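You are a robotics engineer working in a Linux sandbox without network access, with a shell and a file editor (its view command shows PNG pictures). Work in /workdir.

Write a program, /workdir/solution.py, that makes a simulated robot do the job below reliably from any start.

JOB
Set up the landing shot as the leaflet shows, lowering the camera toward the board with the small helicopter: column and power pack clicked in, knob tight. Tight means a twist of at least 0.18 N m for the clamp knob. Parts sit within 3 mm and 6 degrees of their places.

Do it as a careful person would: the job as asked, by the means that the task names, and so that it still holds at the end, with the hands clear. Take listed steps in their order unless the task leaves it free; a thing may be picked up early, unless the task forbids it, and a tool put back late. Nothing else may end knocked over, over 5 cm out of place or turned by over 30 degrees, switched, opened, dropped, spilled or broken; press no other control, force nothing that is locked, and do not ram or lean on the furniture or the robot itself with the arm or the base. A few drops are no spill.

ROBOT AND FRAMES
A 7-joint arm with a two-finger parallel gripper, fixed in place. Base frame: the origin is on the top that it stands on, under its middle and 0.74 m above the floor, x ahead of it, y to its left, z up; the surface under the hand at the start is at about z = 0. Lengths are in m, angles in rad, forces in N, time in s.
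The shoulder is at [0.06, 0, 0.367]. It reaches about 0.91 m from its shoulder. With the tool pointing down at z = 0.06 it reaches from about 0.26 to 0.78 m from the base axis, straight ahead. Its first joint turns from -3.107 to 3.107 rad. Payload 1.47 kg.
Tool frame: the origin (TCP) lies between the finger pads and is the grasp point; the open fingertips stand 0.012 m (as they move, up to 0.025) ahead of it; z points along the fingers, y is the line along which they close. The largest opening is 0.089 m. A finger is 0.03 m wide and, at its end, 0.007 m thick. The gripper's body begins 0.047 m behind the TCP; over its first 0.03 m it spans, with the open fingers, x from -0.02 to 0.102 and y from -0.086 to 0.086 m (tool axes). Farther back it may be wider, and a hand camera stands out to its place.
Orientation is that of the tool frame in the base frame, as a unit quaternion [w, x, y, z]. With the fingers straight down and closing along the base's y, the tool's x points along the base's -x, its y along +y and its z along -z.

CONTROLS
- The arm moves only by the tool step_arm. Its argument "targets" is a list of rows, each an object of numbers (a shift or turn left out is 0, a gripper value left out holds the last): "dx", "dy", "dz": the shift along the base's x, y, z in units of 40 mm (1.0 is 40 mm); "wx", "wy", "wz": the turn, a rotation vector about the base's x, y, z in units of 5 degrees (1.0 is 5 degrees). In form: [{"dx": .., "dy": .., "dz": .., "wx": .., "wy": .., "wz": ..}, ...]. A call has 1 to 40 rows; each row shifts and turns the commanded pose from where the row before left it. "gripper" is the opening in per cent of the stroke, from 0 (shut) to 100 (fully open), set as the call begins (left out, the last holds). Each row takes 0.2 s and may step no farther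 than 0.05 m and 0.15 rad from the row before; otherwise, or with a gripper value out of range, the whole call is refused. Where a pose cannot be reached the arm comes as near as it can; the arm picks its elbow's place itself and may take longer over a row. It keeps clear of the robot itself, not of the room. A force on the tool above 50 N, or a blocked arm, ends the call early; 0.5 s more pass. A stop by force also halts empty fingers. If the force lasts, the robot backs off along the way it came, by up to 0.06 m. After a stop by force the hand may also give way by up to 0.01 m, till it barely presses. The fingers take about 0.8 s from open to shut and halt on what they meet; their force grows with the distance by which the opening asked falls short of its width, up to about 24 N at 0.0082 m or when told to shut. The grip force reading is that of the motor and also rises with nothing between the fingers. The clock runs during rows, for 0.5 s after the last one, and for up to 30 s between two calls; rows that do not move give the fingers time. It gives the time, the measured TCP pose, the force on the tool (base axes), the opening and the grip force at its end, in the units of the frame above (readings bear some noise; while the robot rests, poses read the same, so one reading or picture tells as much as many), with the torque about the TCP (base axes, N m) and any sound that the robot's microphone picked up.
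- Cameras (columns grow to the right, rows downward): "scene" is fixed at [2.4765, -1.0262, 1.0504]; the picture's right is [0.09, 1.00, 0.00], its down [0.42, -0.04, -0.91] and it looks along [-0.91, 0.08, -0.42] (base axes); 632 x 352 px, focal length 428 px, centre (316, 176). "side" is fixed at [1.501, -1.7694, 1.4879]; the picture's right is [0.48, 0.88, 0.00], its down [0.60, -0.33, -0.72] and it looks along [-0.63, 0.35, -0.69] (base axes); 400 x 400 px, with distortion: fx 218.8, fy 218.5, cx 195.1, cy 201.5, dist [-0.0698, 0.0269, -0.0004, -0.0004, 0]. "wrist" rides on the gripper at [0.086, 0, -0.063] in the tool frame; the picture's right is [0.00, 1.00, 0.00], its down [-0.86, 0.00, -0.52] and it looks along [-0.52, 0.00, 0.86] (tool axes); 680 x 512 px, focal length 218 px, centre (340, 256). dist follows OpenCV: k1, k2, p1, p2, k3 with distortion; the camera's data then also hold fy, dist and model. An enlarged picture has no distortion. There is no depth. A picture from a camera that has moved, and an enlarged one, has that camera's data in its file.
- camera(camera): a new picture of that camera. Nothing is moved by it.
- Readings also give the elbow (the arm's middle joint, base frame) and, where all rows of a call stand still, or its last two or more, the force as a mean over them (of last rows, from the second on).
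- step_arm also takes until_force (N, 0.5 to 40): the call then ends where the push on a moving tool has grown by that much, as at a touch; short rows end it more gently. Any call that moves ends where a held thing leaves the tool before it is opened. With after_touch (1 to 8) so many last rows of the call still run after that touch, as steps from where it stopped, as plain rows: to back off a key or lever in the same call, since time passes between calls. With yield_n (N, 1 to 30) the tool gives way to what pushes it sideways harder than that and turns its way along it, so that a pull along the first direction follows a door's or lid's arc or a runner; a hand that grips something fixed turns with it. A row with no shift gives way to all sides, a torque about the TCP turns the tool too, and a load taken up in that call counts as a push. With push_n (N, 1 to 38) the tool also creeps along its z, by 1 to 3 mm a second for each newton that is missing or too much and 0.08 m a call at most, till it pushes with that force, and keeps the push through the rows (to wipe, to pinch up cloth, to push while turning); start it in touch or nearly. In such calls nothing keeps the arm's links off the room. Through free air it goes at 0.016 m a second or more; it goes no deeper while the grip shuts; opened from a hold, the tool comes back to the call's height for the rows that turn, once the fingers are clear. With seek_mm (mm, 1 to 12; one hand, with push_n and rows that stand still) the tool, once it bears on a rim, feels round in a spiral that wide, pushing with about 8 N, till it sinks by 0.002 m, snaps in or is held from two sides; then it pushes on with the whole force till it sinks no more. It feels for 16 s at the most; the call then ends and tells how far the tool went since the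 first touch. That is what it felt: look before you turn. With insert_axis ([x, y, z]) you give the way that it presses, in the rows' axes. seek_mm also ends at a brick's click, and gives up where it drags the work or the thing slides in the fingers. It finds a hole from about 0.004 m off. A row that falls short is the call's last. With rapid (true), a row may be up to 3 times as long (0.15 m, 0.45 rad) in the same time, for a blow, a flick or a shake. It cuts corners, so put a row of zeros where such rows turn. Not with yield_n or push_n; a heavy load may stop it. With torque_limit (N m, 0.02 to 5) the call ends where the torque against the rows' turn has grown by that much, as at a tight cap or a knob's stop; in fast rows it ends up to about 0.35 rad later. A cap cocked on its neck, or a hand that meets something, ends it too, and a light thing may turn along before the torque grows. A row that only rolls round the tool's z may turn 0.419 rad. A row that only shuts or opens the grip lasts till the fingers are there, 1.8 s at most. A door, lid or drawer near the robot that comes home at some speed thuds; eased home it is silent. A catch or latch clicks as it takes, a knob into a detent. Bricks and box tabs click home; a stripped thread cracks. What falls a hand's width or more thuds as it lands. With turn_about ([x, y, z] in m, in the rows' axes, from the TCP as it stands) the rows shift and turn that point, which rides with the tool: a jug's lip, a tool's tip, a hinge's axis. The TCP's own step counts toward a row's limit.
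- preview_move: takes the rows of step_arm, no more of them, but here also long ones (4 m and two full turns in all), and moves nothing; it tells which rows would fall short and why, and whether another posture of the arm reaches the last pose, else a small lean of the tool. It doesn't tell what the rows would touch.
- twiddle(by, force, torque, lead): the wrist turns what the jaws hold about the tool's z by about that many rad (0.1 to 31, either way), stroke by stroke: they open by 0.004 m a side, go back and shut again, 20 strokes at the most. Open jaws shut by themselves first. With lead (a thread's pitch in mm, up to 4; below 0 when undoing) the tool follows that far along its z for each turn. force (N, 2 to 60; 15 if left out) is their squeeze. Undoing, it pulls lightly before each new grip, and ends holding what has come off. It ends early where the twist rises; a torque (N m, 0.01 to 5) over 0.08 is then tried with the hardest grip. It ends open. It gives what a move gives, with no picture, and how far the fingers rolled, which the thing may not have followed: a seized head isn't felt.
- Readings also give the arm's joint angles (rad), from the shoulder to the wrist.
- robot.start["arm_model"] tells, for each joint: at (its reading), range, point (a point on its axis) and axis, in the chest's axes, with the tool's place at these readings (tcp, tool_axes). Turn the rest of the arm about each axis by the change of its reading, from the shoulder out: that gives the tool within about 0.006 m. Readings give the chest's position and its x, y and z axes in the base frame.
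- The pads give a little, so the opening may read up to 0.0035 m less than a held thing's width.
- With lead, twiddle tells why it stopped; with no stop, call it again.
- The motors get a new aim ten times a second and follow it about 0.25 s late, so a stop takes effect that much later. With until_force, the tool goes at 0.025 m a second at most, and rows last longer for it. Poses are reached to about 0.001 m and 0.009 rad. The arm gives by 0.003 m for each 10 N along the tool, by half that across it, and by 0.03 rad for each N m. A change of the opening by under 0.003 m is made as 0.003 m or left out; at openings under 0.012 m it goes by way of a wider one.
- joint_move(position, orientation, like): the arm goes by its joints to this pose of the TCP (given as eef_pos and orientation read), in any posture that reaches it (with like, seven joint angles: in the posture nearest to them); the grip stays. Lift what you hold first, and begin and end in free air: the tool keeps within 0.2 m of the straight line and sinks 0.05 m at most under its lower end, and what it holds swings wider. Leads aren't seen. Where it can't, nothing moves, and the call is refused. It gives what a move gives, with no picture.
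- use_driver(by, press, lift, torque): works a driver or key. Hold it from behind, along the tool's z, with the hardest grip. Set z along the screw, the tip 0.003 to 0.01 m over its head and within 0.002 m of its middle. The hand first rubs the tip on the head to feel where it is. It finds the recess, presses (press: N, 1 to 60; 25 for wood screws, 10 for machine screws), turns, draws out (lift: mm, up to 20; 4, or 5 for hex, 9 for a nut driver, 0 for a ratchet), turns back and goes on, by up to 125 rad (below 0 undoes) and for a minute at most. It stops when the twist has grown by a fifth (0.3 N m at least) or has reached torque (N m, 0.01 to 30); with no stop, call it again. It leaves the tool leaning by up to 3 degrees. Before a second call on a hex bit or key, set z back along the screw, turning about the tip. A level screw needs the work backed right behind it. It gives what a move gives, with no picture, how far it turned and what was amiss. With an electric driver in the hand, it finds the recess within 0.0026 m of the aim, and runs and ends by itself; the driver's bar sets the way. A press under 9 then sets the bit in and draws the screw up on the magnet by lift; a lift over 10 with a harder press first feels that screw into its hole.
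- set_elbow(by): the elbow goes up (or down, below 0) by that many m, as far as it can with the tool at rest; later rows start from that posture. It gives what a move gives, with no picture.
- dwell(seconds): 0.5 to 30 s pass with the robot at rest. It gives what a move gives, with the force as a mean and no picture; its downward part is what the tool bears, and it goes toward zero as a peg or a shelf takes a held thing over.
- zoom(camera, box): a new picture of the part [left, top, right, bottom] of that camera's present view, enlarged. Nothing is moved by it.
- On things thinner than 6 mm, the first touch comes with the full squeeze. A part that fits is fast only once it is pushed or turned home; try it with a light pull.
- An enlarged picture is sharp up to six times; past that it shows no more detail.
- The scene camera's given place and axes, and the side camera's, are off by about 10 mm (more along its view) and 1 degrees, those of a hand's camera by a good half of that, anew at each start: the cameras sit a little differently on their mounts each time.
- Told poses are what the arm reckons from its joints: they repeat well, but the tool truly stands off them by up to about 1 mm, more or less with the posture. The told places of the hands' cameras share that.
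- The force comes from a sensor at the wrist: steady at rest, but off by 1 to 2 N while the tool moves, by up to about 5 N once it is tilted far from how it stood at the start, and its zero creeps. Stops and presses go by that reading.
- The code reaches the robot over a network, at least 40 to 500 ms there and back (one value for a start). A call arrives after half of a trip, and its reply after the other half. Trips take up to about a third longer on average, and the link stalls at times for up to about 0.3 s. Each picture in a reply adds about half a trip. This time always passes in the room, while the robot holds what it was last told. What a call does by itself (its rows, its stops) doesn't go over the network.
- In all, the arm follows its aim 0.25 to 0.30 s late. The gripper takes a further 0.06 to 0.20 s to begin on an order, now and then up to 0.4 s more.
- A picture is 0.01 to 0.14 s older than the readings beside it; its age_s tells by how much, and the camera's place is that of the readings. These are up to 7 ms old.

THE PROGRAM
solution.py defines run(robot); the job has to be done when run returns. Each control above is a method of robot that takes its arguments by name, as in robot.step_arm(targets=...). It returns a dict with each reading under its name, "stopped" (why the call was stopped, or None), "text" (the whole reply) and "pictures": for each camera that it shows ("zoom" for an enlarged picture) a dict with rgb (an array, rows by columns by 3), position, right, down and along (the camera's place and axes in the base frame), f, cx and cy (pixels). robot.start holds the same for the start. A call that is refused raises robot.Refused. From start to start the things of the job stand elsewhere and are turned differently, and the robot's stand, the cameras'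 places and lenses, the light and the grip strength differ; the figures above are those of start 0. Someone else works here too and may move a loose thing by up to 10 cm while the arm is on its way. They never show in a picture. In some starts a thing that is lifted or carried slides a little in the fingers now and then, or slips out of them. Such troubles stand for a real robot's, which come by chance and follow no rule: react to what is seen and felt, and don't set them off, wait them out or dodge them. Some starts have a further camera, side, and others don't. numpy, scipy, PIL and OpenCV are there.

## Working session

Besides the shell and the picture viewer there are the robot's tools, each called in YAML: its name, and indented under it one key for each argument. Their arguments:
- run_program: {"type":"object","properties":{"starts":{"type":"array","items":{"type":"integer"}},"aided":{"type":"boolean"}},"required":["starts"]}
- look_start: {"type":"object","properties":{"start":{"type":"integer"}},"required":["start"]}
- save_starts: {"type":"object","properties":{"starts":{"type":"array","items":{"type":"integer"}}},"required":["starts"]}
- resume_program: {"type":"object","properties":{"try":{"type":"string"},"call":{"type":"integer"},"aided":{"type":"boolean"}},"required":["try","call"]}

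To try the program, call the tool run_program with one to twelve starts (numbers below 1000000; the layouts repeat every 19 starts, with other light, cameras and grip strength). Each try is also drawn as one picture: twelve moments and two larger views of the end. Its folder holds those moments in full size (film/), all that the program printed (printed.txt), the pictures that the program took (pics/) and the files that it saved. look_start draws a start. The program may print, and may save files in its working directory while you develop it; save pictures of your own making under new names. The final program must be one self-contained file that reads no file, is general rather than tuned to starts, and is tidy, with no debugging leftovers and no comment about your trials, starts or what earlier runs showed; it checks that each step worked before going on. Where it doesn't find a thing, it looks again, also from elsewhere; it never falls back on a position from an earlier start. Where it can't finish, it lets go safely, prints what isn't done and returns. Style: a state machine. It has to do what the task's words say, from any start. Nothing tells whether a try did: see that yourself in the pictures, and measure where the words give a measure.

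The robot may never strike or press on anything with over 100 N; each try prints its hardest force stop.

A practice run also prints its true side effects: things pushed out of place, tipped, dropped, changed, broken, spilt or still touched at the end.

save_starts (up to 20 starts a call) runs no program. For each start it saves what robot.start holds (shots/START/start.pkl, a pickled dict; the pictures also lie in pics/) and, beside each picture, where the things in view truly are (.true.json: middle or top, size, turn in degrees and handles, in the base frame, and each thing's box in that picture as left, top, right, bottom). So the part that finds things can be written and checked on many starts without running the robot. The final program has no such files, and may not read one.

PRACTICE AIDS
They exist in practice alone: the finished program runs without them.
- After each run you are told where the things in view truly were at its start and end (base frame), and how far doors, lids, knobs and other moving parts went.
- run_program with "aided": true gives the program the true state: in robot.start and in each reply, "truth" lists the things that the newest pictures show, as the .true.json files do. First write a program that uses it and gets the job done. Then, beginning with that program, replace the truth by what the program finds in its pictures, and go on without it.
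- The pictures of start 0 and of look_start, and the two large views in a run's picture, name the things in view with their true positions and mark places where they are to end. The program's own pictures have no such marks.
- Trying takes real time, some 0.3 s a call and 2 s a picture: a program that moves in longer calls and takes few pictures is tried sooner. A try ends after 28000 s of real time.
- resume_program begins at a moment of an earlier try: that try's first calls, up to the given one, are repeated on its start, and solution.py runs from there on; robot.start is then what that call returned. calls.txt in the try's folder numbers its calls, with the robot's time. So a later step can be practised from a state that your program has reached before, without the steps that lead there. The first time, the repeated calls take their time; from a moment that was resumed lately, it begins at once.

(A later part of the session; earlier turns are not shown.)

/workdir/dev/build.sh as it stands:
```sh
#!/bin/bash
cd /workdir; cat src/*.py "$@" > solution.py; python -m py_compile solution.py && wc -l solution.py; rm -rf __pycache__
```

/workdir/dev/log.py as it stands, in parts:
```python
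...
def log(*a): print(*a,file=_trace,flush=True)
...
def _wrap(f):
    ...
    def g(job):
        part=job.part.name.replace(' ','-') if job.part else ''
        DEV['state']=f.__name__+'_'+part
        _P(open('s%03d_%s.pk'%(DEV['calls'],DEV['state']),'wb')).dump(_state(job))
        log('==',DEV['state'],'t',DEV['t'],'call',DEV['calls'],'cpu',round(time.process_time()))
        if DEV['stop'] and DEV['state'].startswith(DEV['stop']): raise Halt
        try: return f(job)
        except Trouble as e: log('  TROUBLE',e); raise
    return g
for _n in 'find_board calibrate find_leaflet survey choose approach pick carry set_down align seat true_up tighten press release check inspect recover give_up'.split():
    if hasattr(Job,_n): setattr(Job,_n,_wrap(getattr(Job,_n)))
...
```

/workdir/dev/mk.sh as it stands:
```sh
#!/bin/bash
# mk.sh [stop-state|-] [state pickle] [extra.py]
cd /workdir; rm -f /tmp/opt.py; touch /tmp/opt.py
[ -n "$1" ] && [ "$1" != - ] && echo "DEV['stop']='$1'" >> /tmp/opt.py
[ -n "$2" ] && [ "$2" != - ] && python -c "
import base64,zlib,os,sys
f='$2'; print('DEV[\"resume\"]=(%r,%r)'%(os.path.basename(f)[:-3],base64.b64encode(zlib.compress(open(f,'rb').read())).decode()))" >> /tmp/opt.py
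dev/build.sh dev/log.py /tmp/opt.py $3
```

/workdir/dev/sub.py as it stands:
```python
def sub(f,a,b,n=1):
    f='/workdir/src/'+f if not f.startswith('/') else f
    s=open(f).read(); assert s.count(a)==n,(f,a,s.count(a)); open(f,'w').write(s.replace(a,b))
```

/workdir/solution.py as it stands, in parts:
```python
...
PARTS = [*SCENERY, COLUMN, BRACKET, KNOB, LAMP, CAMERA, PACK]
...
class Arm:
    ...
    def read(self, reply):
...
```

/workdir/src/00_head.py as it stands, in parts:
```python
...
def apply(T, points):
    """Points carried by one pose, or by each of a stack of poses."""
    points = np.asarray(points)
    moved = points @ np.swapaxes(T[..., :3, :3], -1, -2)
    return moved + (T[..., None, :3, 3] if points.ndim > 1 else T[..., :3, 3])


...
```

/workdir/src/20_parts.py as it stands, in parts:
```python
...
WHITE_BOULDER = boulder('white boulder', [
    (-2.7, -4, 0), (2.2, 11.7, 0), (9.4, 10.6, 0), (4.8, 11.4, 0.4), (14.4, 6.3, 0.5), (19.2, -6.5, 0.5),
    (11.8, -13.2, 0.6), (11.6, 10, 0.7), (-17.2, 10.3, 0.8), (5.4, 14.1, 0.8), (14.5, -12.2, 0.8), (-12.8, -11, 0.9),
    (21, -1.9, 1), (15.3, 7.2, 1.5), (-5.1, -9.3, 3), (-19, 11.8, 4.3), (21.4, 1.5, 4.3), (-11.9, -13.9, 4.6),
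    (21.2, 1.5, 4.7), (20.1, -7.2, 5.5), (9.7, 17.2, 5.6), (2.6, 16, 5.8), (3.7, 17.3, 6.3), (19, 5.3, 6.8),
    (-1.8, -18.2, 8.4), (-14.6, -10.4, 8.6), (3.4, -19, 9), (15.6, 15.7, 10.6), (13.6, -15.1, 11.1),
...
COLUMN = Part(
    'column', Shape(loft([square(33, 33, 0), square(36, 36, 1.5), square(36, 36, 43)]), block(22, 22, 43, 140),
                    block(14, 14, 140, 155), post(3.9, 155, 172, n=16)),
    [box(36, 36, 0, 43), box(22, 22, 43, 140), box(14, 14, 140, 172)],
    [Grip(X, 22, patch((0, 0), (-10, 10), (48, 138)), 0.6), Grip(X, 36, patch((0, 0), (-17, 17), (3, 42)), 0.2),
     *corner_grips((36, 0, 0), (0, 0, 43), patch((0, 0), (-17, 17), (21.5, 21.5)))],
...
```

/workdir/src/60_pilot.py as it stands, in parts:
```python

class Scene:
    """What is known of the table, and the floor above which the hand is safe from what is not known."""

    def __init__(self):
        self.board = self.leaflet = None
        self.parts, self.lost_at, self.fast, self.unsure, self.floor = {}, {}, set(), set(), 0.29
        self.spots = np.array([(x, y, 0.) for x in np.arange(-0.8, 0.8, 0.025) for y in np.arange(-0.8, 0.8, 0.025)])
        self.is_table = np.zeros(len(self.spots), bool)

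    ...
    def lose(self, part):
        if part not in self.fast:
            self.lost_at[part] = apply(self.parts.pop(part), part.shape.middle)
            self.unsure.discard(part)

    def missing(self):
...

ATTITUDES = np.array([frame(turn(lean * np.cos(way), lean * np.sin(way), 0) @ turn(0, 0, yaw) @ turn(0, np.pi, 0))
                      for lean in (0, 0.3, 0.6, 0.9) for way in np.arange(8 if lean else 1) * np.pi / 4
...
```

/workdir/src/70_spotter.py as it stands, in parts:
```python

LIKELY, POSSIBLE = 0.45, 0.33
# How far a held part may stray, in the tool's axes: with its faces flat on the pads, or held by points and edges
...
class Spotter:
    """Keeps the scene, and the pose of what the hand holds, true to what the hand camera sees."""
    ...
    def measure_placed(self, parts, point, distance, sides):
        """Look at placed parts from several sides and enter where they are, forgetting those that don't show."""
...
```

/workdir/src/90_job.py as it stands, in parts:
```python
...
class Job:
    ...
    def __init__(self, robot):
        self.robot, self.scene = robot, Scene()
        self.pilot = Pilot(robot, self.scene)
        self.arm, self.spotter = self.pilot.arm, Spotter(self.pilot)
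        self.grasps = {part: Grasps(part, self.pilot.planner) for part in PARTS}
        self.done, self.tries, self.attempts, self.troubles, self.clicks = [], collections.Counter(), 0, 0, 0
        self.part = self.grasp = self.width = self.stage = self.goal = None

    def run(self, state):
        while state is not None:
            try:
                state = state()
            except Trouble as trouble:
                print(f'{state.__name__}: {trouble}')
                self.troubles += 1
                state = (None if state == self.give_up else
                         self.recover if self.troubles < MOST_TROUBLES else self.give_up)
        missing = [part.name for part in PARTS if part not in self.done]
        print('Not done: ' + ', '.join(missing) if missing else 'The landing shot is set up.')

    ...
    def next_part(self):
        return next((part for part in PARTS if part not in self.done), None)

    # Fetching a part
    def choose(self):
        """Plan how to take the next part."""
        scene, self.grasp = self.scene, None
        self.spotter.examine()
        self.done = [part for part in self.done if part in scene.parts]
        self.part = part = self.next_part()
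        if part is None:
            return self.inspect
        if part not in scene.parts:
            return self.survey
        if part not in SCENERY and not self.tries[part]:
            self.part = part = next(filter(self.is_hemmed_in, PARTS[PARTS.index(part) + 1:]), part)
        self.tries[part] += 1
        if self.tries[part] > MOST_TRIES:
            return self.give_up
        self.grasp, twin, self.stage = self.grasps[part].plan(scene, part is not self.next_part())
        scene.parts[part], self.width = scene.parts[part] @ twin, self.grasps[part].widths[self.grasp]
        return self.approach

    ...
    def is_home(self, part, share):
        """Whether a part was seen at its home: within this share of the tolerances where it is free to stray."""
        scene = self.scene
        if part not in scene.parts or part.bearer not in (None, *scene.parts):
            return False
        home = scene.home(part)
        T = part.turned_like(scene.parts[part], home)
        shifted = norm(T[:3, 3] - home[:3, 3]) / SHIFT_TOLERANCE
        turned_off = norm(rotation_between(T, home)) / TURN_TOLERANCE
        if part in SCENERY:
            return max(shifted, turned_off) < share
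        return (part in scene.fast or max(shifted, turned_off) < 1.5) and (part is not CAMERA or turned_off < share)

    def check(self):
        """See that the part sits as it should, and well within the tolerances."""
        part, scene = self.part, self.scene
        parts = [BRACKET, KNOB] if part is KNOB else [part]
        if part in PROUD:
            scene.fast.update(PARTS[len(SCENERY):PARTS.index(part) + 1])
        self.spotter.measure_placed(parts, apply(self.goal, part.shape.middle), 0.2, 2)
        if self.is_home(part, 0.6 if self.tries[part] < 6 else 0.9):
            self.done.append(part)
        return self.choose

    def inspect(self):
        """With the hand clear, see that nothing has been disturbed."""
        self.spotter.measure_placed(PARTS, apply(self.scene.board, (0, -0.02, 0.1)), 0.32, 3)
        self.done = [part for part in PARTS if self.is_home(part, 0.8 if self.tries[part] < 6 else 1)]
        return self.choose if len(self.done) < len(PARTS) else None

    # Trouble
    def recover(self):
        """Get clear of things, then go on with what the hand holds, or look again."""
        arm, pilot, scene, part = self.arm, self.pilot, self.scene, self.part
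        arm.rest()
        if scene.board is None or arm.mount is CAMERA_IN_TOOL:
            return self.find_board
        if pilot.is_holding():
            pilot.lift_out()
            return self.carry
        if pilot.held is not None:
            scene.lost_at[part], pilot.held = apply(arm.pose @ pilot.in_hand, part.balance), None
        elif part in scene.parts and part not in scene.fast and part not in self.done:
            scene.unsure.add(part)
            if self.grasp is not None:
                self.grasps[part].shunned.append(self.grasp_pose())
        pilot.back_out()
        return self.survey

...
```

```bash
cd /workdir; cat src/10_shapes.py src/30_vision.py
```

```text
# ------------------------------------------------------------------ meshes
def square(sx, sy, z, x=0., y=0.):
    return np.array([[x + a * sx / 2, y + b * sy / 2, z] for a, b in ((1, 1), (-1, 1), (-1, -1), (1, -1))])


def rounded_square(side, r, z):
    a = np.arange(4) * np.pi / 6
    corner = np.column_stack([side / 2 - r + r * np.cos(a), side / 2 - r + r * np.sin(a), np.full(4, z)])
    return np.vstack([corner @ turn(0, 0, k * np.pi / 2).T for k in range(4)])


def circle(r, z, x=0., y=0., n=32):
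    a = np.arange(n) * 2 * np.pi / n
    return np.column_stack([x + r * np.cos(a), y + r * np.sin(a), np.full(n, z)])


def loft(rings, hollow=False):
    """A solid through rings that rise along its outside; hollow joins the last ring to the first."""
    n, m = len(rings[0]), len(rings)
    faces = []
    for k in range(m if hollow else m - 1):
        a, b = k * n, (k + 1) % m * n
        faces += [[a + i, a + (i + 1) % n, b + (i + 1) % n, b + i] for i in range(n)]
    if not hollow:
        faces += [list(range(n))[::-1], list(range((m - 1) * n, m * n))]
    return np.vstack(rings), faces


def block(sx, sy, z0, z1, x=0., y=0.):
    return loft([square(sx, sy, z0, x, y), square(sx, sy, z1, x, y)])


def post(r, z0, z1, x=0., y=0., n=32):
    return loft([circle(r, z0, x, y, n), circle(r, z1, x, y, n)])


def tube(profile, x=0., y=0.):
    return loft([circle(r, z, x, y) for r, z in profile], hollow=True)


def rod(a, b, r):
    a, b = np.array(a), np.array(b)
    ring = circle(r, 0, n=8) @ Rot.align_vectors([b - a], [UP])[0].as_matrix().T
    return loft([a + ring, b + ring])


def lump(points, core=None):
    """The convex hull of points, or with a core the solid round it that has them all for corners."""
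    points = np.reshape(points, (-1, 3))
    hull = ConvexHull(points if core is None else unit(points - core))
    faces = [list(f if np.cross(*(hull.points[f[1:]] - hull.points[f[0]])) @ n[:3] > 0 else f[::-1])
             for f, n in zip(hull.simplices, hull.equations)]
    return points, faces


def turned(solid, *w, to=(0, 0, 0)):
    return apply(frame(turn(*w), to), solid[0]), solid[1]


class Shape:
    """A mesh, given in mm, with sample points along the edges that can show in a picture."""

    def __init__(self, *solids, spacing=2., crease=0.6):
        self.pieces, triangles, edges, first = [], [], {}, 0
        for v, faces in solids:
            for face in faces:
                c = v[face] - v[face].mean(0)
                normal = unit(np.cross(c, np.roll(c, -1, 0)).sum(0))
                f = [first + i for i in face]
                triangles += [[f[0], f[i], f[i + 1]] for i in range(1, len(f) - 1)]
                for a, b in zip(f, f[1:] + f[:1]):
                    edges.setdefault((min(a, b), max(a, b)), []).append(normal)
            self.pieces.append(slice(first, first + len(v)))
            first += len(v)
        self.v, self.triangles = np.vstack([v for v, _ in solids]) / 1000, np.array(triangles)
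        rows = []
        for (a, b), normals in edges.items():
            if normals[0] @ normals[-1] < 0.99999:
                along = self.v[b] - self.v[a]
                n = max(1, round(1000 * norm(along) / spacing))
                rows += [[self.v[a] + (i + 0.5) / n * along, unit(along), normals[0], normals[-1]] for i in range(n)]
        self.points, self.along, self.n1, self.n2 = np.array(rows).transpose(1, 0, 2)
        self.sharp = (self.n1 * self.n2).sum(1) < np.cos(crease)
        self.middle = (self.v.min(0) + self.v.max(0)) / 2
        self.radius = norm(self.v - self.middle).max()


def box(sx, sy, z0, z1, x=0., y=0., rounded=False):
    """A box, given in mm, for keeping clear: its pose, its half sizes and whether it is a cylinder."""
    return shift(x / 1000, y / 1000, (z0 + z1) / 2000), np.array([sx, sy, z1 - z0]) / 2000, rounded


def drum(r, z0, z1, x=0., y=0.):
    return box(2 * r, 2 * r, z0, z1, x, y, rounded=True)


# ------------------------------------------------------- the fixed scenery
GROUND, FLOOR, SOCKET_TOP = 18., 19.5, 59.
SOCKET, LANDING_RING, BLACK_CRATER, WHITE_CRATER = (0, 75), (0, -30), (-87, -45), (87, 10)
CRATER = [(40.1, FLOOR), (34.6, 24.3), (32, 24.3), (28, FLOOR)]
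BOARD_SOLIDS = [
    loft([square(280, 230, 0), square(280, 230, 23.9), square(260, 210, 23.9), square(260, 210, FLOOR)]),
    loft([square(s, s, z, *SOCKET) for s, z in
          ((48.2, FLOOR), (48.2, SOCKET_TOP), (41.2, SOCKET_TOP), (36.5, SOCKET_TOP - 2.3), (36.5, FLOOR))], True),
    tube([(44.2, FLOOR), (44.2, 25.1), (41.5, 25.1), (38.6, FLOOR)], *LANDING_RING),
    tube(CRATER, *BLACK_CRATER), tube(CRATER, *WHITE_CRATER),
    block(22, 24, 0, 3, -151), block(22, 24, 0, 3, 151)]
BOARD, BOARD_CLOSE = Shape(*BOARD_SOLIDS, spacing=6.), Shape(*BOARD_SOLIDS, spacing=2.)
BOARD_TRIM = Shape(
    *(block(280, 12, 0, 24, 0, y) for y in (-110, 110)), *(block(12, 230, 0, 24, x) for x in (-135, 135)),
    *(turned(block(8, 17, FLOOR, 25, 41.5), 0, 0, k * np.pi / 8, to=(*LANDING_RING, 0)) for k in range(16)),
    block(50, 50, FLOOR, SOCKET_TOP, *SOCKET), *BOARD_SOLIDS[-2:], spacing=100.)
BOARD_BOXES = [box(280, 230, 0, 22), box(326, 24, 0, 7), box(48.2, 48.2, 0, SOCKET_TOP, *SOCKET),
               *(box(280, 10, 0, 24.5, 0, y) for y in (-110, 110)), *(box(10, 230, 0, 24.5, x) for x in (-135, 135))]

LEAFLET = Shape(turned(block(420, 1, 0, 297), -0.524, 0, 0, to=(0, -95, 7)), spacing=8.)
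LEAFLET_BOXES = [(frame(turn(-0.524, 0, 0), (0, -0.004, 0.124)), np.array([0.214, 0.024, 0.155]), False),
                 box(430, 100, 0, 150, 0, 55)]
LEAFLET_USUALLY = shift(0, 0.248, 0)
WALL_BOXES = [box(4000, 1000, 0, 2000, 0, 860)]

STAND = Shape(block(288, 360, 68, 100, -8, 42), post(68, 100, 450, 60, 0, 12), post(115, 0, 68, 0, 0, 12), spacing=50.)
STAND_BOXES = [box(288, 360, 66, 101, -8, 42), drum(115, 0, 70), drum(66, 100, 290, 60, 0),
               drum(110, 290, 430, 60, 0), drum(55, 100, 1300, -120, 175)]


# ---------------------------------------------------------------- the hand
STROKE = 0.0888
PAD_SPHERES = 64
CAMERA_IN_TOOL = frame(np.column_stack([(0, 1, 0), unit(np.array([-0.856, 0, -0.517])),
                                        unit(np.array([-0.517, 0, 0.856]))]), (0.086, 0, -0.063))


def fingertip(width):
    """How far the fingertips stand ahead of the TCP at this opening."""
    return np.sqrt(0.055 ** 2 - (width / 2 - 0.009) ** 2) - 0.0297


def hand_spheres(width):
    """The hand as rows of x, y, z and radius in the tool frame, those of the pads first."""
    half, tip = width / 2, fingertip(width)
    finger = [(x, half + y, tip - z, 0.001) for x in (-0.014, -0.007, 0, 0.007, 0.014) for y in (0.001, 0.006)
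              for z in (0.001, 0.007, 0.014, 0.024, 0.035) if z < 0.002 or abs(x) > 0.01]
    finger += [(x, half + 0.009, tip - z, 0.006) for x in (-0.005, 0.005) for z in (0.014, 0.024, 0.034)]
    finger += [(0, half + y, tip - z, 0.013) for y, z in ((0.010, 0.044), (0.022, 0.056), (0.031, 0.068))]
    finger += [(0, half / 2 + 0.038, -0.075, 0.013)]
    body = [(x, y, -0.055, 0.009) for x in (-0.015, 0, 0.015) for y in (-0.043, -0.028, -0.014, 0, 0.014, 0.028, 0.043)]
    body += [(0, y, z, r) for y in (-0.022, 0.022) for z, r in ((-0.085, 0.036), (-0.12, 0.043))]
    body += [(0, 0, -0.16, 0.058), (0, 0, -0.2, 0.052), (0, 0, -0.24, 0.052),
             (0.083, 0, -0.068, 0.029), (0.055, 0, -0.088, 0.016), (-0.05, 0, -0.093, 0.030)]
    return np.vstack([np.repeat(finger, 2, axis=0) * np.tile([[1, 1, 1, 1], [1, -1, 1, 1]], (len(finger), 1)), body])


def hand_shape(width):
    """What of the hand can hide things from its camera."""
    half, tip = 500 * width, 1000 * fingertip(width)
    solids = [block(48, 104, -150, -44)]
    for side in (-1, 1):
        solids += [block(33, 9, tip - 38, tip + 1, 0, side * (half + 3.5)),
                   block(24, 10, tip - 38, tip - 6, 0, side * (half + 11)),
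                   lump([(x, side * y, z) for x in (-14, 14) for y, z in
                         ((half, tip - 36), (half + 18, tip - 34), (half + 44, tip - 66), (45, -90), (12, -72))])]
    return Shape(*solids, spacing=100.)


# ------------------------------------------------------------------ vision
def sort_colours(rgb, tone):
    """The table's tone (taken from the picture where it shows enough), and masks of the colours judged by it."""
    log = np.log(cv2.GaussianBlur(rgb.astype(np.float32), (0, 0), 0.8) + 6)
    tones = np.dstack([log[..., 0] - log[..., 1], log[..., 2] - log[..., 1], log[..., 1]])
    usual, spread = ((-0.33, -0.12, 5.), (0.19, 0.18, 0.8)) if tone is None else (tone, (0.07, 0.07, 0.5))
    green = (np.abs(tones - usual) < spread).all(2)
    tone = np.median(tones[green], axis=0) if green.mean() > 0.04 else np.array(usual)
    red, blue, light = np.moveaxis(tones - tone, 2, 0)
    grey = (red > 0.1) & (red < 0.44) & (blue > -0.08) & (blue < 0.28)
    yellow = (blue < -0.4) & (red + 0.5 * blue < 0.27)
    return tone, {'table': (np.abs(red + 0.05) < 0.14) & (np.abs(blue) < 0.14) & (light > -1.2),
                  'pale': grey & (light > -0.55), 'dark': grey & (light < -0.2) | (red < 0.44) & (light < -1.2),
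                  'blue': (blue > 0.3) & (red < 0.15), 'red': (red > 0.65) & (blue > -0.22), 'yellow': yellow,
                  'sand': (red > 0.5) & (blue < -0.28) & ~yellow}


class View:
    """One picture of the hand camera, with the pose of the tool and of the camera in the tool."""

    def __init__(self, picture, tool, mount, width, tone=None):
        self.rgb, self.f, self.c = picture['rgb'], picture['f'], np.array([picture['cx'], picture['cy']]) - 0.5
        self.tool, self.pose, self.hand = tool, tool @ mount, (hand_shape(width), tool)
        self.size = np.array(self.rgb.shape[1::-1])
        self.smooth = cv2.GaussianBlur(np.log(self.rgb.astype(np.float32) + 25), (0, 0), 0.9)
        self.tone, self.colours = sort_colours(self.rgb, tone)

    def pixels(self, local):
        return self.f * local[..., :2] / np.maximum(local[..., 2:], 1e-3) + self.c

    def project(self, points):
        return self.pixels(apply(inv(self.pose), points))

    def contains(self, uv, border=3):
        return ((uv > border) & (uv < self.size - 1 - border)).all(-1)

    def pixel_size(self, point):
        return apply(inv(self.pose), point)[2] / self.f

    def on_level(self, uv, z):
        """Where the rays through these pixels meet the level z."""
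        uv = np.atleast_2d(uv)
        rays = np.column_stack([(uv - self.c) / self.f, np.ones(len(uv))]) @ self.pose[:3, :3].T
        return self.pose[:3, 3] + rays * ((z - self.pose[2, 3]) / np.minimum(rays[:, 2], -1e-6))[:, None]

    def outline(self, bodies, grow=0):
        """The pixels that the (shape, pose) bodies cover, each of their pieces taken as convex."""
        mask = np.zeros(self.rgb.shape[:2], np.uint8)
        for shape, T in bodies:
            local = apply(inv(self.pose) @ T, shape.v)
            for piece in shape.pieces:
                front, back = local[piece][local[piece, 2] >= 0.01], local[piece][local[piece, 2] < 0.01]
                if len(front):
                    share = (front[:, None, 2:] - 0.01) / (front[:, None, 2:] - back[:, 2:])
                    cuts = (front[:, None] + share * (back - front[:, None])).reshape(-1, 3)
                    uv = np.clip(self.pixels(np.vstack([front, cuts])), -30000, 30000)
                    cv2.fillConvexPoly(mask, cv2.convexHull(np.round(uv).astype(np.int32)), 1)
        return cv2.dilate(mask, np.ones((2 * grow + 1,) * 2, np.uint8)) > 0

    def hidden(self, points, bodies):
        """Which points lie behind a face of one of the (shape, pose) bodies."""
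        out = np.zeros(len(points), bool)
        if not len(points):
            return out
        to_camera = inv(self.pose)
        local = apply(to_camera, points)
        rays, seen = unit(local), self.pixels(local)
        for shape, T in bodies:
            tri = apply(to_camera @ T, shape.v)[shape.triangles]
            uv = self.pixels(tri)
            normal = np.cross(tri[:, 1] - tri[:, 0], tri[:, 2] - tri[:, 0])
            depth = (normal * tri[:, 0]).sum(1)
            use = (depth < 0) & (uv.max(1) > seen.min(0)).all(1) & (uv.min(1) < seen.max(0)).all(1)
            if use.any():
                tri, normal, depth = tri[use], normal[use], depth[use]
                inside = np.ones((len(points), len(tri)), bool)
                for k in range(3):
                    inside &= rays @ np.cross(tri[:, k], tri[:, k - 1]).T >= 0
                i, j = np.nonzero(inside)
                reach = depth[j] / np.minimum((rays[i] * normal[j]).sum(1), -1e-15)
                out[i[reach < norm(local[i]) - 0.0008]] = True
        return out

    def visible_edges(self, shape, T, others=()):
        """Indices of the edge samples that show as outline or crease."""
        eye = unit(apply(inv(T), self.pose[:3, 3]) - shape.points)
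        f1, f2 = (shape.n1 * eye).sum(1) > 0, (shape.n2 * eye).sum(1) > 0
        local = apply(inv(self.pose) @ T, shape.points)
        use = ((f1 != f2) | (shape.sharp & f1)) & (local[:, 2] > 0.02) & self.contains(self.pixels(local))
        idx = np.nonzero(use & (np.abs((shape.along * eye).sum(1)) < 0.97))[0]
        return idx[~self.hidden(apply(T, shape.points[idx]), [(shape, T), self.hand, *others])]

    def edge_matches(self, shape, T, idx, reach):
        """For each sample its normal, and the three strongest edges across it: their places and weights."""
        uv = self.project(apply(T, shape.points[idx]))
        tangent = unit(self.project(apply(T, shape.points[idx] + 1e-4 * shape.along[idx])) - uv)
        normal = tangent[:, ::-1] * [1, -1]
        colour = 0
        for side in (-2, 0, 2):
            grid = (uv + side * tangent)[:, None] + np.arange(-reach - 1, reach + 2)[:, None] * normal[:, None]
            colour = colour + cv2.remap(self.smooth, grid.astype(np.float32), None, cv2.INTER_LINEAR,
                                        borderMode=cv2.BORDER_REPLICATE)
        change = (colour[:, 2:] - colour[:, :-2]) / 6
        grey = change.mean(2, keepdims=True)
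        g = np.sqrt(grey[..., 0] ** 2 + 3 * ((change - grey) ** 2).mean(2))
        left, mid, right = g[:, :-2], g[:, 1:-1], g[:, 2:]
        peak = np.where((mid >= left) & (mid > right), mid, 0)
        fine = np.arange(1 - reach, reach) + 0.5 * (left - right) / np.minimum(left - 2 * mid + right, -1e-9)
        best = np.argsort(-peak, 1)[:, :3]
        strength = np.take_along_axis(peak, best, 1)
        offset = np.where(strength > 0, np.take_along_axis(fine, best, 1), 1e3)
        return normal, (uv * normal).sum(1, keepdims=True) + offset, strength ** 2 / (strength ** 2 + 0.025 ** 2)


def fit(shape, guess, views, sigma, slack, others=(), pivot=None, blur=0.0002):
    """Move a shape from its guessed pose onto the edges in the views.

    sigma is the prior spread of the three shifts and turns about the pivot frame (by default the
    shape's middle, with the base's axes), slack how far off an edge may be at first and blur how
    true the shape is. Gives the pose and the share of the shape's edges that were found.
    """
    if pivot is None:
        pivot = shift(*apply(guess, shape.middle))
    rest, x, sigma = inv(pivot) @ guess, np.zeros(6), np.maximum(sigma, 1e-6)
    support, T = 0., guess
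    sizes = [max(view.pixel_size(apply(guess, shape.middle)), 1e-5) for view in views]
    for stage in np.geomspace(slack, min(slack, 4 * blur), 5):
        J, D, W, S = [], [], [], []
        nudged = np.array([pivot @ twist(x + step) @ rest for step in np.vstack([np.zeros(6), 1e-5 * np.eye(6)])])
        for view, size in zip(views, sizes):
            idx = view.visible_edges(shape, T, others)
            if len(idx):
                reach = int(np.clip(stage / size, 4, 60))
                normal, places, weights = view.edge_matches(shape, T, idx, reach)
                across = (view.project(apply(nudged, shape.points[idx])) * normal).sum(2)
                J.append((across[1:] - across[0]).T / 1e-5)
                D.append(places - across[0][:, None])
                W.append(weights)
                S.append(np.tile([reach / 2, max(0.8, reach / 6, blur / size)], (len(idx), 1)))
        if sum(map(len, J)) < 12:
            return guess, 0.
        J, D, W, S = map(np.vstack, (J, D, W, S))
        step = np.zeros(6)
        for mix in np.linspace(0, 1, 8):
            spread = S[:, :1] ** (1 - mix) * S[:, 1:] ** mix
            d = D - (J @ step)[:, None]
            near = W * np.exp(-0.5 * (d / spread) ** 2)
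            w = near / (near.sum(1, keepdims=True) + 0.1) * W / (3 * S[:, 1:]) ** 2
            H = J.T @ (J * w.sum(1, keepdims=True)) + np.diag(sigma ** -2.)
            step += np.linalg.solve(H, J.T @ (w * d).sum(1) - (x + step) / sigma ** 2)
        x += step
        T = pivot @ twist(x) @ rest
        support = (W * np.exp(-0.25 * (d / spread) ** 2)).max(1).mean()
    return T, float(support)


def on_table(spread, yaw_spread):
    """The prior of a thing that can slide and turn, but not rise or tilt."""
    return np.array([spread, spread, 0.0003, 0.001, 0.001, yaw_spread])


def calibrate(views, seen, board):
    """The camera's pose in the tool, the board's pose and how far the views of the board disagree with both."""
    corners = BOARD.v[:16]
    wanted = [apply(inv(view.pose) @ T, corners) for view, T in zip(views, seen)]

    def poses(x):
        return CAMERA_IN_TOOL @ twist(x[:6]), flat(*board[:2, 3] + x[6:8], yaw_of(board) + x[8])

    def misses(x):
        mount, T = poses(x)
        gaps = [apply(inv(view.tool @ mount) @ T, corners) - want for view, want in zip(views, wanted)]
        return np.r_[np.ravel(gaps), 0.02 * x[:6]]

    best = least_squares(misses, np.zeros(9), x_scale=0.01)
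    return *poses(best.x), np.sqrt(np.mean(best.fun ** 2))
```

```bash
cd /workdir; cat src/40_detect.py; sed -n 140,196p src/50_motion.py; awk 'length>120{print FILENAME": "FNR}' src/*.py; python -m pyflakes --version 2>/dev/null
```

```text
# ---------------------------------------------------------- finding things
def patches(mask):
    """The pixels (column, row) of each connected patch of a mask, the largest first."""
    count, labels, stats, _ = cv2.connectedComponentsWithStats(mask.astype(np.uint8))
    for label in 1 + np.argsort(-stats[1:, cv2.CC_STAT_AREA]):
        if stats[label, cv2.CC_STAT_AREA] >= 16:
            yield np.argwhere(labels == label)[:, ::-1]


def thinned(mask, size):
    return cv2.morphologyEx(mask.astype(np.uint8), cv2.MORPH_OPEN, np.ones((size, size), np.uint8)) > 0


def sweep(shape, stance, arc, view, spot, reach, others=(), colour=None, step=0.003, keep=3):
    """Slide a shape in a stance about a spot and turn it through an arc; gives the distinct poses in
    which its edges best meet those in the view, and among them those next to its colour."""
    scale = min(1., 1.6 * view.pixel_size(spot) / step)
    small = cv2.resize(view.smooth, None, fx=scale, fy=scale, interpolation=cv2.INTER_AREA)
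    small = 2 * small - small.mean(2, keepdims=True)
    across, down = (cv2.Sobel(small, cv2.CV_32F, *order) / 8 for order in ((1, 0), (0, 1)))
    total = (across ** 2 + down ** 2).mean(2) + 0.03 ** 2
    maps = np.array([(((np.cos(a) * across + np.sin(a) * down) ** 2).mean(2) / total) ** 2
                     for a in np.arange(8) * np.pi / 8])
    if colour is not None:
        near = cv2.resize(view.colours[colour].astype(np.float32), small.shape[1::-1], interpolation=cv2.INTER_AREA)
        maps *= 0.35 + 0.65 * cv2.dilate(near, np.ones((3, 3), np.uint8))
    maps = np.pad(maps, ((0, 0), (1, 1), (1, 1)))
    line = np.arange(-round(reach / step), round(reach / step) + 1) * step
    slides, found = np.array(list(itertools.product(line, line))), []
    for yaw in np.linspace(0, arc, max(1, round(arc * shape.radius / (1.5 * step))), endpoint=False):
        T = flat(*spot[:2], yaw, spot[2]) @ stance
        idx = view.visible_edges(shape, T, others)
        idx = idx[::1 + len(idx) // 130]
        if len(idx) > 15:
            points = apply(T, shape.points[idx])
            uv = view.project(points)
            tangent = view.project(points + 1e-4 * shape.along[idx] @ T[:3, :3].T) - uv
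            bins = np.round(np.arctan2(-tangent[:, 0], tangent[:, 1]) * 8 / np.pi).astype(int) % 8
            rates = np.stack([view.project(points + 0.01 * axis) - uv for axis in np.eye(3)[:2]], 1) / 0.01
            cells = np.clip(scale * (uv[:, None] + slides @ rates + 0.5) + 1, 0, np.array(small.shape[1::-1]) + 1)
            score = maps[bins[:, None], cells[..., 1].astype(int), cells[..., 0].astype(int)].mean(0)
            found.append((score.max(), shift(*slides[score.argmax()], 0) @ T))
    best = []
    for _, T in sorted(found, key=lambda entry: -entry[0]):
        if len(best) < keep and all(norm(rotation_between(T, other)) > 0.4 for other in best):
            best.append(T)
    return best


def find_board(view):
    """The middle of the largest sand-coloured patch within reach, and the board's pose if it shows well."""
    for pixels in itertools.islice(patches(thinned(view.colours['sand'], 3)), 4):
        (x, y), (a, b), angle = cv2.minAreaRect(view.on_level(pixels, FLOOR / 1000)[:, :2].astype(np.float32))
        if np.hypot(x, y) < 1 and 0.08 < min(a, b) and max(a, b) < 0.45:
            spot = np.array([x, y, 0.])
            return spot, place_board(view, spot)
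    return None, None


def place_board(view, spot):
    """The board's pose as it appears in a view, or None."""
    fits = [fit(BOARD, T, [view], np.array([0.02] * 3 + [0.03] * 3), 0.015)
            for T in sweep(BOARD, np.eye(4), 2 * np.pi, view, spot, 0.05, step=0.008)]
    pose, support = max(fits, key=lambda found: found[1], default=(None, 0))
    return pose if support > 0.62 else None


def place_leaflet(view, board):
    """The leaflet's pose behind the board, or None."""
    usual = board @ LEAFLET_USUALLY
    guesses = sweep(LEAFLET, flat(0, 0, yaw_of(usual) - 0.5), 1., view, usual[:3, 3], 0.16, colour='pale', step=0.008)
    fits = [fit(LEAFLET, T, [view], on_table(0.02, 0.1), 0.02, blur=0.001) for T in guesses]
    pose, support = max(fits, key=lambda found: found[1], default=(None, 0))
    return pose if support > 0.62 else None


def label_contrast(view, T):
    """How much darker the place of the power pack's label is than the plain strip under it."""
    if apply(inv(T), view.pose[:3, 3])[1] > -0.04:
        return 0.
    shades = []
    for low in (14, 4):
        uv = view.project(apply(T, np.array(patch((-10, 10), (-10, -10), (low, low + 8))) / 1000))
        shade = cv2.remap(view.smooth[..., 0], uv[None].astype(np.float32), None, cv2.INTER_LINEAR)
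        shades.append(np.percentile(shade, 90) - shade.mean())
    return float(np.clip(4 * (shades[0] - shades[1]), -0.3, 0.3))


def likeness(part, T, view, others):
    """How well a part is in sight, and the pixels of its colour fill its outline and end at it, from 0 to 1."""
    points = apply(T, part.spheres[:, :3])
    in_sight = view.contains(view.project(points)) & ~view.hidden(points, [view.hand, *others])
    rim = max(2, int(0.004 / view.pixel_size(T[:3, 3])))
    inside, masked = view.outline([(part.shape, T)]), view.outline([view.hand], 2)
    around = view.outline([(part.shape, T)], rim) & ~inside & ~masked & ~view.outline(others, rim // 2)
    inside &= ~masked
    if inside.sum() < 20:
        return 0.
    own = view.colours[part.colour]
    return (min(1., in_sight.mean() / 0.7) * min(1., own[inside].mean() / 0.35)
            * (1 - own[around].sum() / max(around.sum(), 1)))


def rating(part, T, support, views, others):
    """How well a pose of a part with this share of its edges found agrees with the views, from 0 to about 1."""
    return np.mean([support * likeness(part, T, view, others)
                    + (max(label_contrast(view, T @ twin) for twin in part.twins) if part is PACK else 0)
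                    for view in views])


def locate(part, views, spot, reach, others, stances, expected=()):
    """The likeliest pose of a part that rests near a spot in one of these stances, rather in the first, upright
    or in an expected pose, and its rating. Given several views, the part may also lean or lie higher."""
    best = (None, 0.)
    for (k, stance), view in itertools.product(enumerate(stances), views[:2]):
        level = abs(stance[2, 2]) > 0.999
        resting = on_table(0.005, 0.2) + (0 if level else np.array([0, 0, 0.0005, 0.01, 0.01, 0]))
        priors = [(resting, 0.04 * (k == 0 or stance[2, 2] > 0.999)), (np.repeat([0.005, 0.2], 3), -0.04)][:len(views)]
        arc = 2 * np.pi / (part.folds if level else 1)
        guesses = sweep(part.shape, stance, arc, view, spot, reach, others, part.colour, keep=4 // len(priors))
        for guess, (sigma, bonus) in itertools.product([*guesses, *expected], priors):
            T, support = fit(part.shape, guess, views, sigma, 0.005, others)
            bonus += 0.15 * (support > 0.55 and any(part.is_near(T, pose) for pose in expected))
            sunk = max(0, spot[2] - 0.0015 - apply(T, part.hull)[:, 2].min())
            rated = rating(part, T, support, views, others) + bonus - 20 * sunk
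            if rated > best[1]:
                best = (T, rated)
    return best


def has_left(part, T, view, others):
    """Whether a view shows mostly bare ground and few of a part's edges where it is thought to be."""
    inside = view.outline([(part.shape, T)])
    shown = inside & ~view.outline([view.hand] + [body for body in others if body[0] is not BOARD], 2)
    if not view.contains(view.project(apply(T, part.shape.v))).all() or shown.sum() < max(40, 0.7 * inside.sum()):
        return False
    return ((view.colours['table'] | view.colours['sand'])[shown].mean() > 0.6
            and fit(part.shape, T, [view], on_table(0.002, 0.03), 0.003, others)[1] < 0.45)


def strangers(view, bodies, colour):
    """Spots where a patch of this colour lies on the table or the board, and none of the bodies accounts for it."""
    bodies = [(BOARD_TRIM if shape is BOARD else shape, T) for shape, T in bodies
              if shape is not BOARD or colour in ('pale', 'dark')]
    known = view.outline([view.hand], 4) | view.outline(bodies, 2)
    ground = view.colours['table'] | view.colours['sand']
    for pixels in patches(thinned(view.colours[colour] & ~known, 3)):
        spots = view.on_level(pixels, 0.02)
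        (left, top), (right, bottom) = np.maximum(pixels.min(0) - 14, 0), pixels.max(0) + 14
        if (0.018 < norm(np.ptp(spots, axis=0)) < 0.3 and norm(spots.mean(0)) < 1.05
                and ground[top:bottom, left:right].mean() > 0.25):
            yield spots.mean(0) * [1, 1, 0]
        if near is not None:
            seeds = np.concatenate([seeds, np.broadcast_to(near, (len(seeds), 1, 7))], 1)
        n, m = seeds.shape[:2]
        q, cost, live = seeds.reshape(-1, 7), np.zeros(n * m), np.arange(n * m)
        for k in reversed(range(tracks.shape[1])):
            if len(live):
                new, good = self.kin.inverse(tracks[live // m, k], q[live])
                if k < tracks.shape[1] - 1:
                    good &= np.abs(new - q[live]).max(1) < 0.9
                gap = self.gaps(new, boxes)
                cost[live] = np.maximum(cost[live], self.kin.strain(new) + np.maximum(0, 1 - gap / 0.04))
                q[live] = new
                live = live[good & (gap > 0.005)]
        if near is not None:
            cost += 0.04 * np.abs(q - near).sum(1)
        cost = np.where(np.isin(np.arange(n * m), live), cost, np.inf).reshape(n, m)
        best = cost.argmin(1)
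        return q.reshape(n, m, 7)[np.arange(n), best], cost.min(1)

    def route(self, start, goal, boxes, load, floor, low):
        """Joint waypoints from start to goal that keep the load above a floor (and if it can be, low),
        and everything well clear."""
        for headroom, margin in [(0.045, 0.03), (0.1, 0.03)] * low + [(1, 0.035), (1, 0.022), (1, 0.012)]:
            way = self.search(start, goal, boxes, load, floor, headroom, margin)
            if way is not None:
                return way
        raise Trouble('no clear way for the arm')

    def search(self, start, goal, boxes, load, floor, headroom, margin):
        """Grow trees from both ends till they meet, clear by a margin that narrows only close to the ends."""
        ends = np.array([start, goal])
        room = np.minimum(self.gaps(ends, boxes, load) - 0.003, margin)
        heights = lowest(self.kin.forward(ends)[0], load)
        floor, ceiling = min(floor, *heights) - 0.01, max(heights) + headroom
        weights = np.array([1, 1, 0.7, 0.7, 0.4, 0.4, 0.2])

        def clear_share(a, b):
            q = np.linspace(a, b, int(norm((b - a) * weights) / 0.025) + 2)
            away = norm((q[:, None] - ends) * weights)
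            height = lowest(self.kin.forward(q)[0], load)
            clear = self.gaps(q, boxes, load) > np.minimum((room + 0.06 * away).min(1), margin)
            clear &= (floor < height) & (height < ceiling)
            return 1 if clear.all() else (clear.argmin() - 1) / len(q)

        if clear_share(start, goal) == 1:
            return [goal]
        trees = [[(start, None)], [(goal, None)]]
        first = [(q, height + rise) for rise in (0.035, 0.08, 0.16, 0.26) for q, height in zip(ends, heights)]
        for attempt in range(400):
            if first:
                q, height = first.pop(0)
            else:
                q = start + self.random.uniform(-0.1, 1.1) * (goal - start)
                q += self.random.normal(size=7) * min(0.1 + 0.01 * attempt, 0.8)
                height = self.random.uniform(floor + 0.01, min(ceiling, max(heights) + 0.25))
            T = self.kin.forward(q)[0][0]
            aim, links = self.kin.inverse(shift(0, 0, height - lowest(T, load)) @ T, q)[0][0], []
```

```bash
cd /workdir; cat > /tmp/e.py <<'E'
exec(open('dev/sub.py').read())
J='90_job.py'
sub(J,'''            except Trouble as trouble:
                print''','''            except Exception as trouble:
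                print''')
sub(J,'''        return next((part for part in PARTS if part not in self.done), None)
''','''        """The first part that is not yet in its place, or no longer."""
        self.done = [part for part in self.done if part in self.scene.parts]
        return next((part for part in PARTS if part not in self.done), None)
''')
sub(J,'''        self.done = [part for part in self.done if part in scene.parts]
        self.part = part''','''        self.part = part''')
sub('60_pilot.py','''class Scene:''','''# --------------------------------------------------------------- the scene
class Scene:''')
sub('60_pilot.py','''ATTITUDES = np''','''# ------------------------------------------------------------ moving about
ATTITUDES = np''')
sub('70_spotter.py','''LIKELY, POSSIBLE = 0.45''','''# ----------------------------------------------------------- keeping track
LIKELY, POSSIBLE = 0.45''')
sub('/workdir/dev/log.py',"except Trouble as e: log('  TROUBLE',e); raise\n    return g","except Trouble as e: log('  TROUBLE',e); raise\n        except Exception: log('  TROUBLE BUG',traceback.format_exc()); print('BUG'); raise\n    return g")
E
python /tmp/e.py; dev/build.sh; python - <<'E'
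import re,ast
s=open('/workdir/solution.py').read(); L=s.split('\n')
for i,l in enumerate(L):
    if re.match(r'(def |class |# ---)',l):
        k=0
        while L[i-1-k]=='':k+=1
        if k!=2 and not L[i-1].startswith('# ---'): print(i+1,k,l)
    if len(l)>120: print('long',i+1)
# unused names
t=ast.parse(s); defs=set()
for n in ast.walk(t):
    if isinstance(n,(ast.FunctionDef,ast.ClassDef)): defs.add(n.name)
    if isinstance(n,ast.Name) and isinstance(n.ctx,ast.Store): defs.add(n.id)
    if isinstance(n,ast.Attribute) and isinstance(n.ctx,ast.Store): defs.add(n.attr)
    if isinstance(n,ast.arg): defs.add(n.arg)
    if isinstance(n,ast.alias): defs.add(n.asname or n.name)
used={n.id for n in ast.walk(t) if isinstance(n,ast.Name) and isinstance(n.ctx,ast.Load)}|{n.attr for n in ast.walk(t) if isinstance(n,ast.Attribute) and isinstance(n.ctx,ast.Load)}
print(defs-used)
for f in ast.walk(t):
    if isinstance(f,ast.FunctionDef):
        st={n.id for n in ast.walk(f) if isinstance(n,ast.Name) and isinstance(n.ctx,ast.Store)}|{a.arg for a in f.args.args}
        ld={n.id for n in ast.walk(f) if isinstance(n,ast.Name) and isinstance(n.ctx,ast.Load)}
        if st-ld-{'_','self'}: print(f.name,st-ld)
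E
cat dev/x_drop.py
```

```text
1990 solution.py
251 3 # --------------------------------------------------------------- the parts
449 1 # ------------------------------------------------------------------ vision
780 1 # -------------------------------------------------------------- kinematics
1095 3 # ------------------------------------------------------------------ grasps
{'__init__', '_'}
patches {'count', '_'}
find_board {'angle'}


RNG=np.random.default_rng(); COUNT=collections.Counter()
def _next(self): return next((p for p in BOULDERS[:1] if COUNT[p]<13),None)
def choose(self):
    scene=self.scene; self.grasp=None
    self.spotter.examine(); self.part=part=_next(self)
    for p in BOULDERS:
        if p in scene.parts and COUNT[p]: log('  REST',p.name,COUNT[p],np.round(scene.parts[p][2,:3],3).tolist(),mm(apply(scene.parts[p],p.shape.middle)),DEV['truth'][p]['centre'],DEV['truth'][p]['tilt'])
    if part is None: raise Halt
    if part not in scene.parts: return self.survey
    g=self.grasps[part]; c=g.rate(scene.parts[part]@part.twins,scene.boxes(part),0.06)[:,0]+g.cost
    self.grasp=int(c.argmin()); self.stage=None; self.width=g.widths[self.grasp]
    if np.isinf(c.min()): COUNT[part]=99; log('  NO GRASP'); return self.choose
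    return self.approach
def carry(self):
    pilot,part,scene,arm=self.pilot,self.part,self.scene,self.arm
    spot=max(scene.free_spots(part,scene.board[:3,3]),key=lambda s:norm(scene.spots[~scene.is_table]-s).min())
    tools=ATTITUDES[RNG.permutation(len(ATTITUDES))[:80]].copy(); tools=tools[tools[:,2,2]>-.7]; tools[:,:3,3]=spot
    tools=over(tools,pilot.load(),0,0.012); q,c=pilot.planner.postures(np.stack([over(tools,pilot.load(),0.04),tools],1),scene.boxes(),arm.q)
    k=(c+RNG.uniform(0,1,len(c))).argmin(); pilot.travel(over(tools[k],pilot.load(),0.04),q[k]); arm.go_to(tools[k])
    scene.lost_at[part]=apply(arm.pose@pilot.in_hand,part.balance); pilot.held=None; arm.set_opening(0.08); pilot.rise(0.04); COUNT[part]+=1
    return self.survey
Job.next_part=_next; Job.choose=_wrap(choose); Job.carry=_wrap(carry)
```

```bash
cd /workdir; cat > /tmp/e.py <<'E'
exec(open('dev/sub.py').read())
J='90_job.py'
sub(J,'''        """The first part that is not yet in its place, or no longer."""
        self.done = [part for part in self.done if part in self.scene.parts]
        return next((part for part in PARTS if part not in self.done), None)
''','''        return next((part for part in PARTS if part not in self.scene.done), None)
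''')
sub(J,"self.done, self.tries, self.attempts, self.troubles, self.clicks = [], collections.Counter(), 0, 0, 0","self.tries, self.attempts, self.troubles, self.clicks = collections.Counter(), 0, 0, 0")
sub(J,"missing = [part.name for part in PARTS if part not in self.done]","missing = [part.name for part in PARTS if part not in self.scene.done]")
sub(J,"self.done.append(part)","scene.done.add(part)")
sub(J,'''        self.spotter.measure_placed(PARTS, apply(self.scene.board, (0, -0.02, 0.1)), 0.32, 3)
        self.done = [part for part in PARTS if self.is_home(part, 0.8 if self.tries[part] < 6 else 1)]
        return self.choose if len(self.done) < len(PARTS) else None
''','''        scene = self.scene
        self.spotter.measure_placed(PARTS, apply(scene.board, (0, -0.02, 0.1)), 0.32, 3)
        scene.done = {part for part in PARTS if self.is_home(part, 0.8 if self.tries[part] < 6 else 1)}
        return None if self.next_part() is None else self.choose
''')
sub(J,"elif part in scene.parts and part not in scene.fast and part not in self.done:","elif part in scene.parts and part not in scene.fast | scene.done:")
P='60_pilot.py'
sub(P,'''        self.parts, self.lost_at, self.fast, self.unsure, self.floor = {}, {}, set(), set(), 0.29
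''','''        self.parts, self.lost_at, self.floor = {}, {}, 0.29
        self.done, self.fast, self.unsure = set(), set(), set()
''')
sub(P,'''            self.unsure.discard(part)
''','''            self.done.discard(part)
            self.unsure.discard(part)
''')
sub('40_detect.py','count, labels, stats, _ =','_, labels, stats, _ =')
sub('40_detect.py','(a, b), angle =','(a, b), _ =')
import glob
fs=sorted(glob.glob('src/*.py'))
for k,f in enumerate(fs):
    s=open(f).read().strip('\n')+'\n'
    open(f,'w').write(('\n\n' if k else '')+s)
E
python /tmp/e.py; grep -n "self.done" src/*.py; dev/build.sh
cat > dev/x_fault.py <<'E'


_k=int(abs(hash(tuple(np.round(1000*np.array([0.,0.]))))))
_run0=run
def run(robot):
    import os
    mode=int(''.join(c for c in os.getcwd().split('start')[-1] if c.isdigit()) or 0)%4 if 'start' in os.getcwd() else int(1e4*abs(robot.start['eef_pos'][0]))%4
    print('mode',mode)
    g=globals()
    if mode in (0,2): g['place_leaflet']=lambda *a:None
    if mode in (1,3):
        g['MOST_TROUBLES']=2
        old=Spotter.measure_held
        def mh(self,view):
            if self.pilot.held is (COLUMN if mode==1 else WHITE_BOULDER): raise ValueError('injected')
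            return old(self,view)
        Spotter.measure_held=mh
    _run0(robot)
E
dev/mk.sh - - dev/x_fault.py
```

```text
src/60_pilot.py:10:        self.done, self.fast, self.unsure = set(), set(), set()
src/60_pilot.py:55:            self.done.discard(part)
1991 solution.py
2129 solution.py
```

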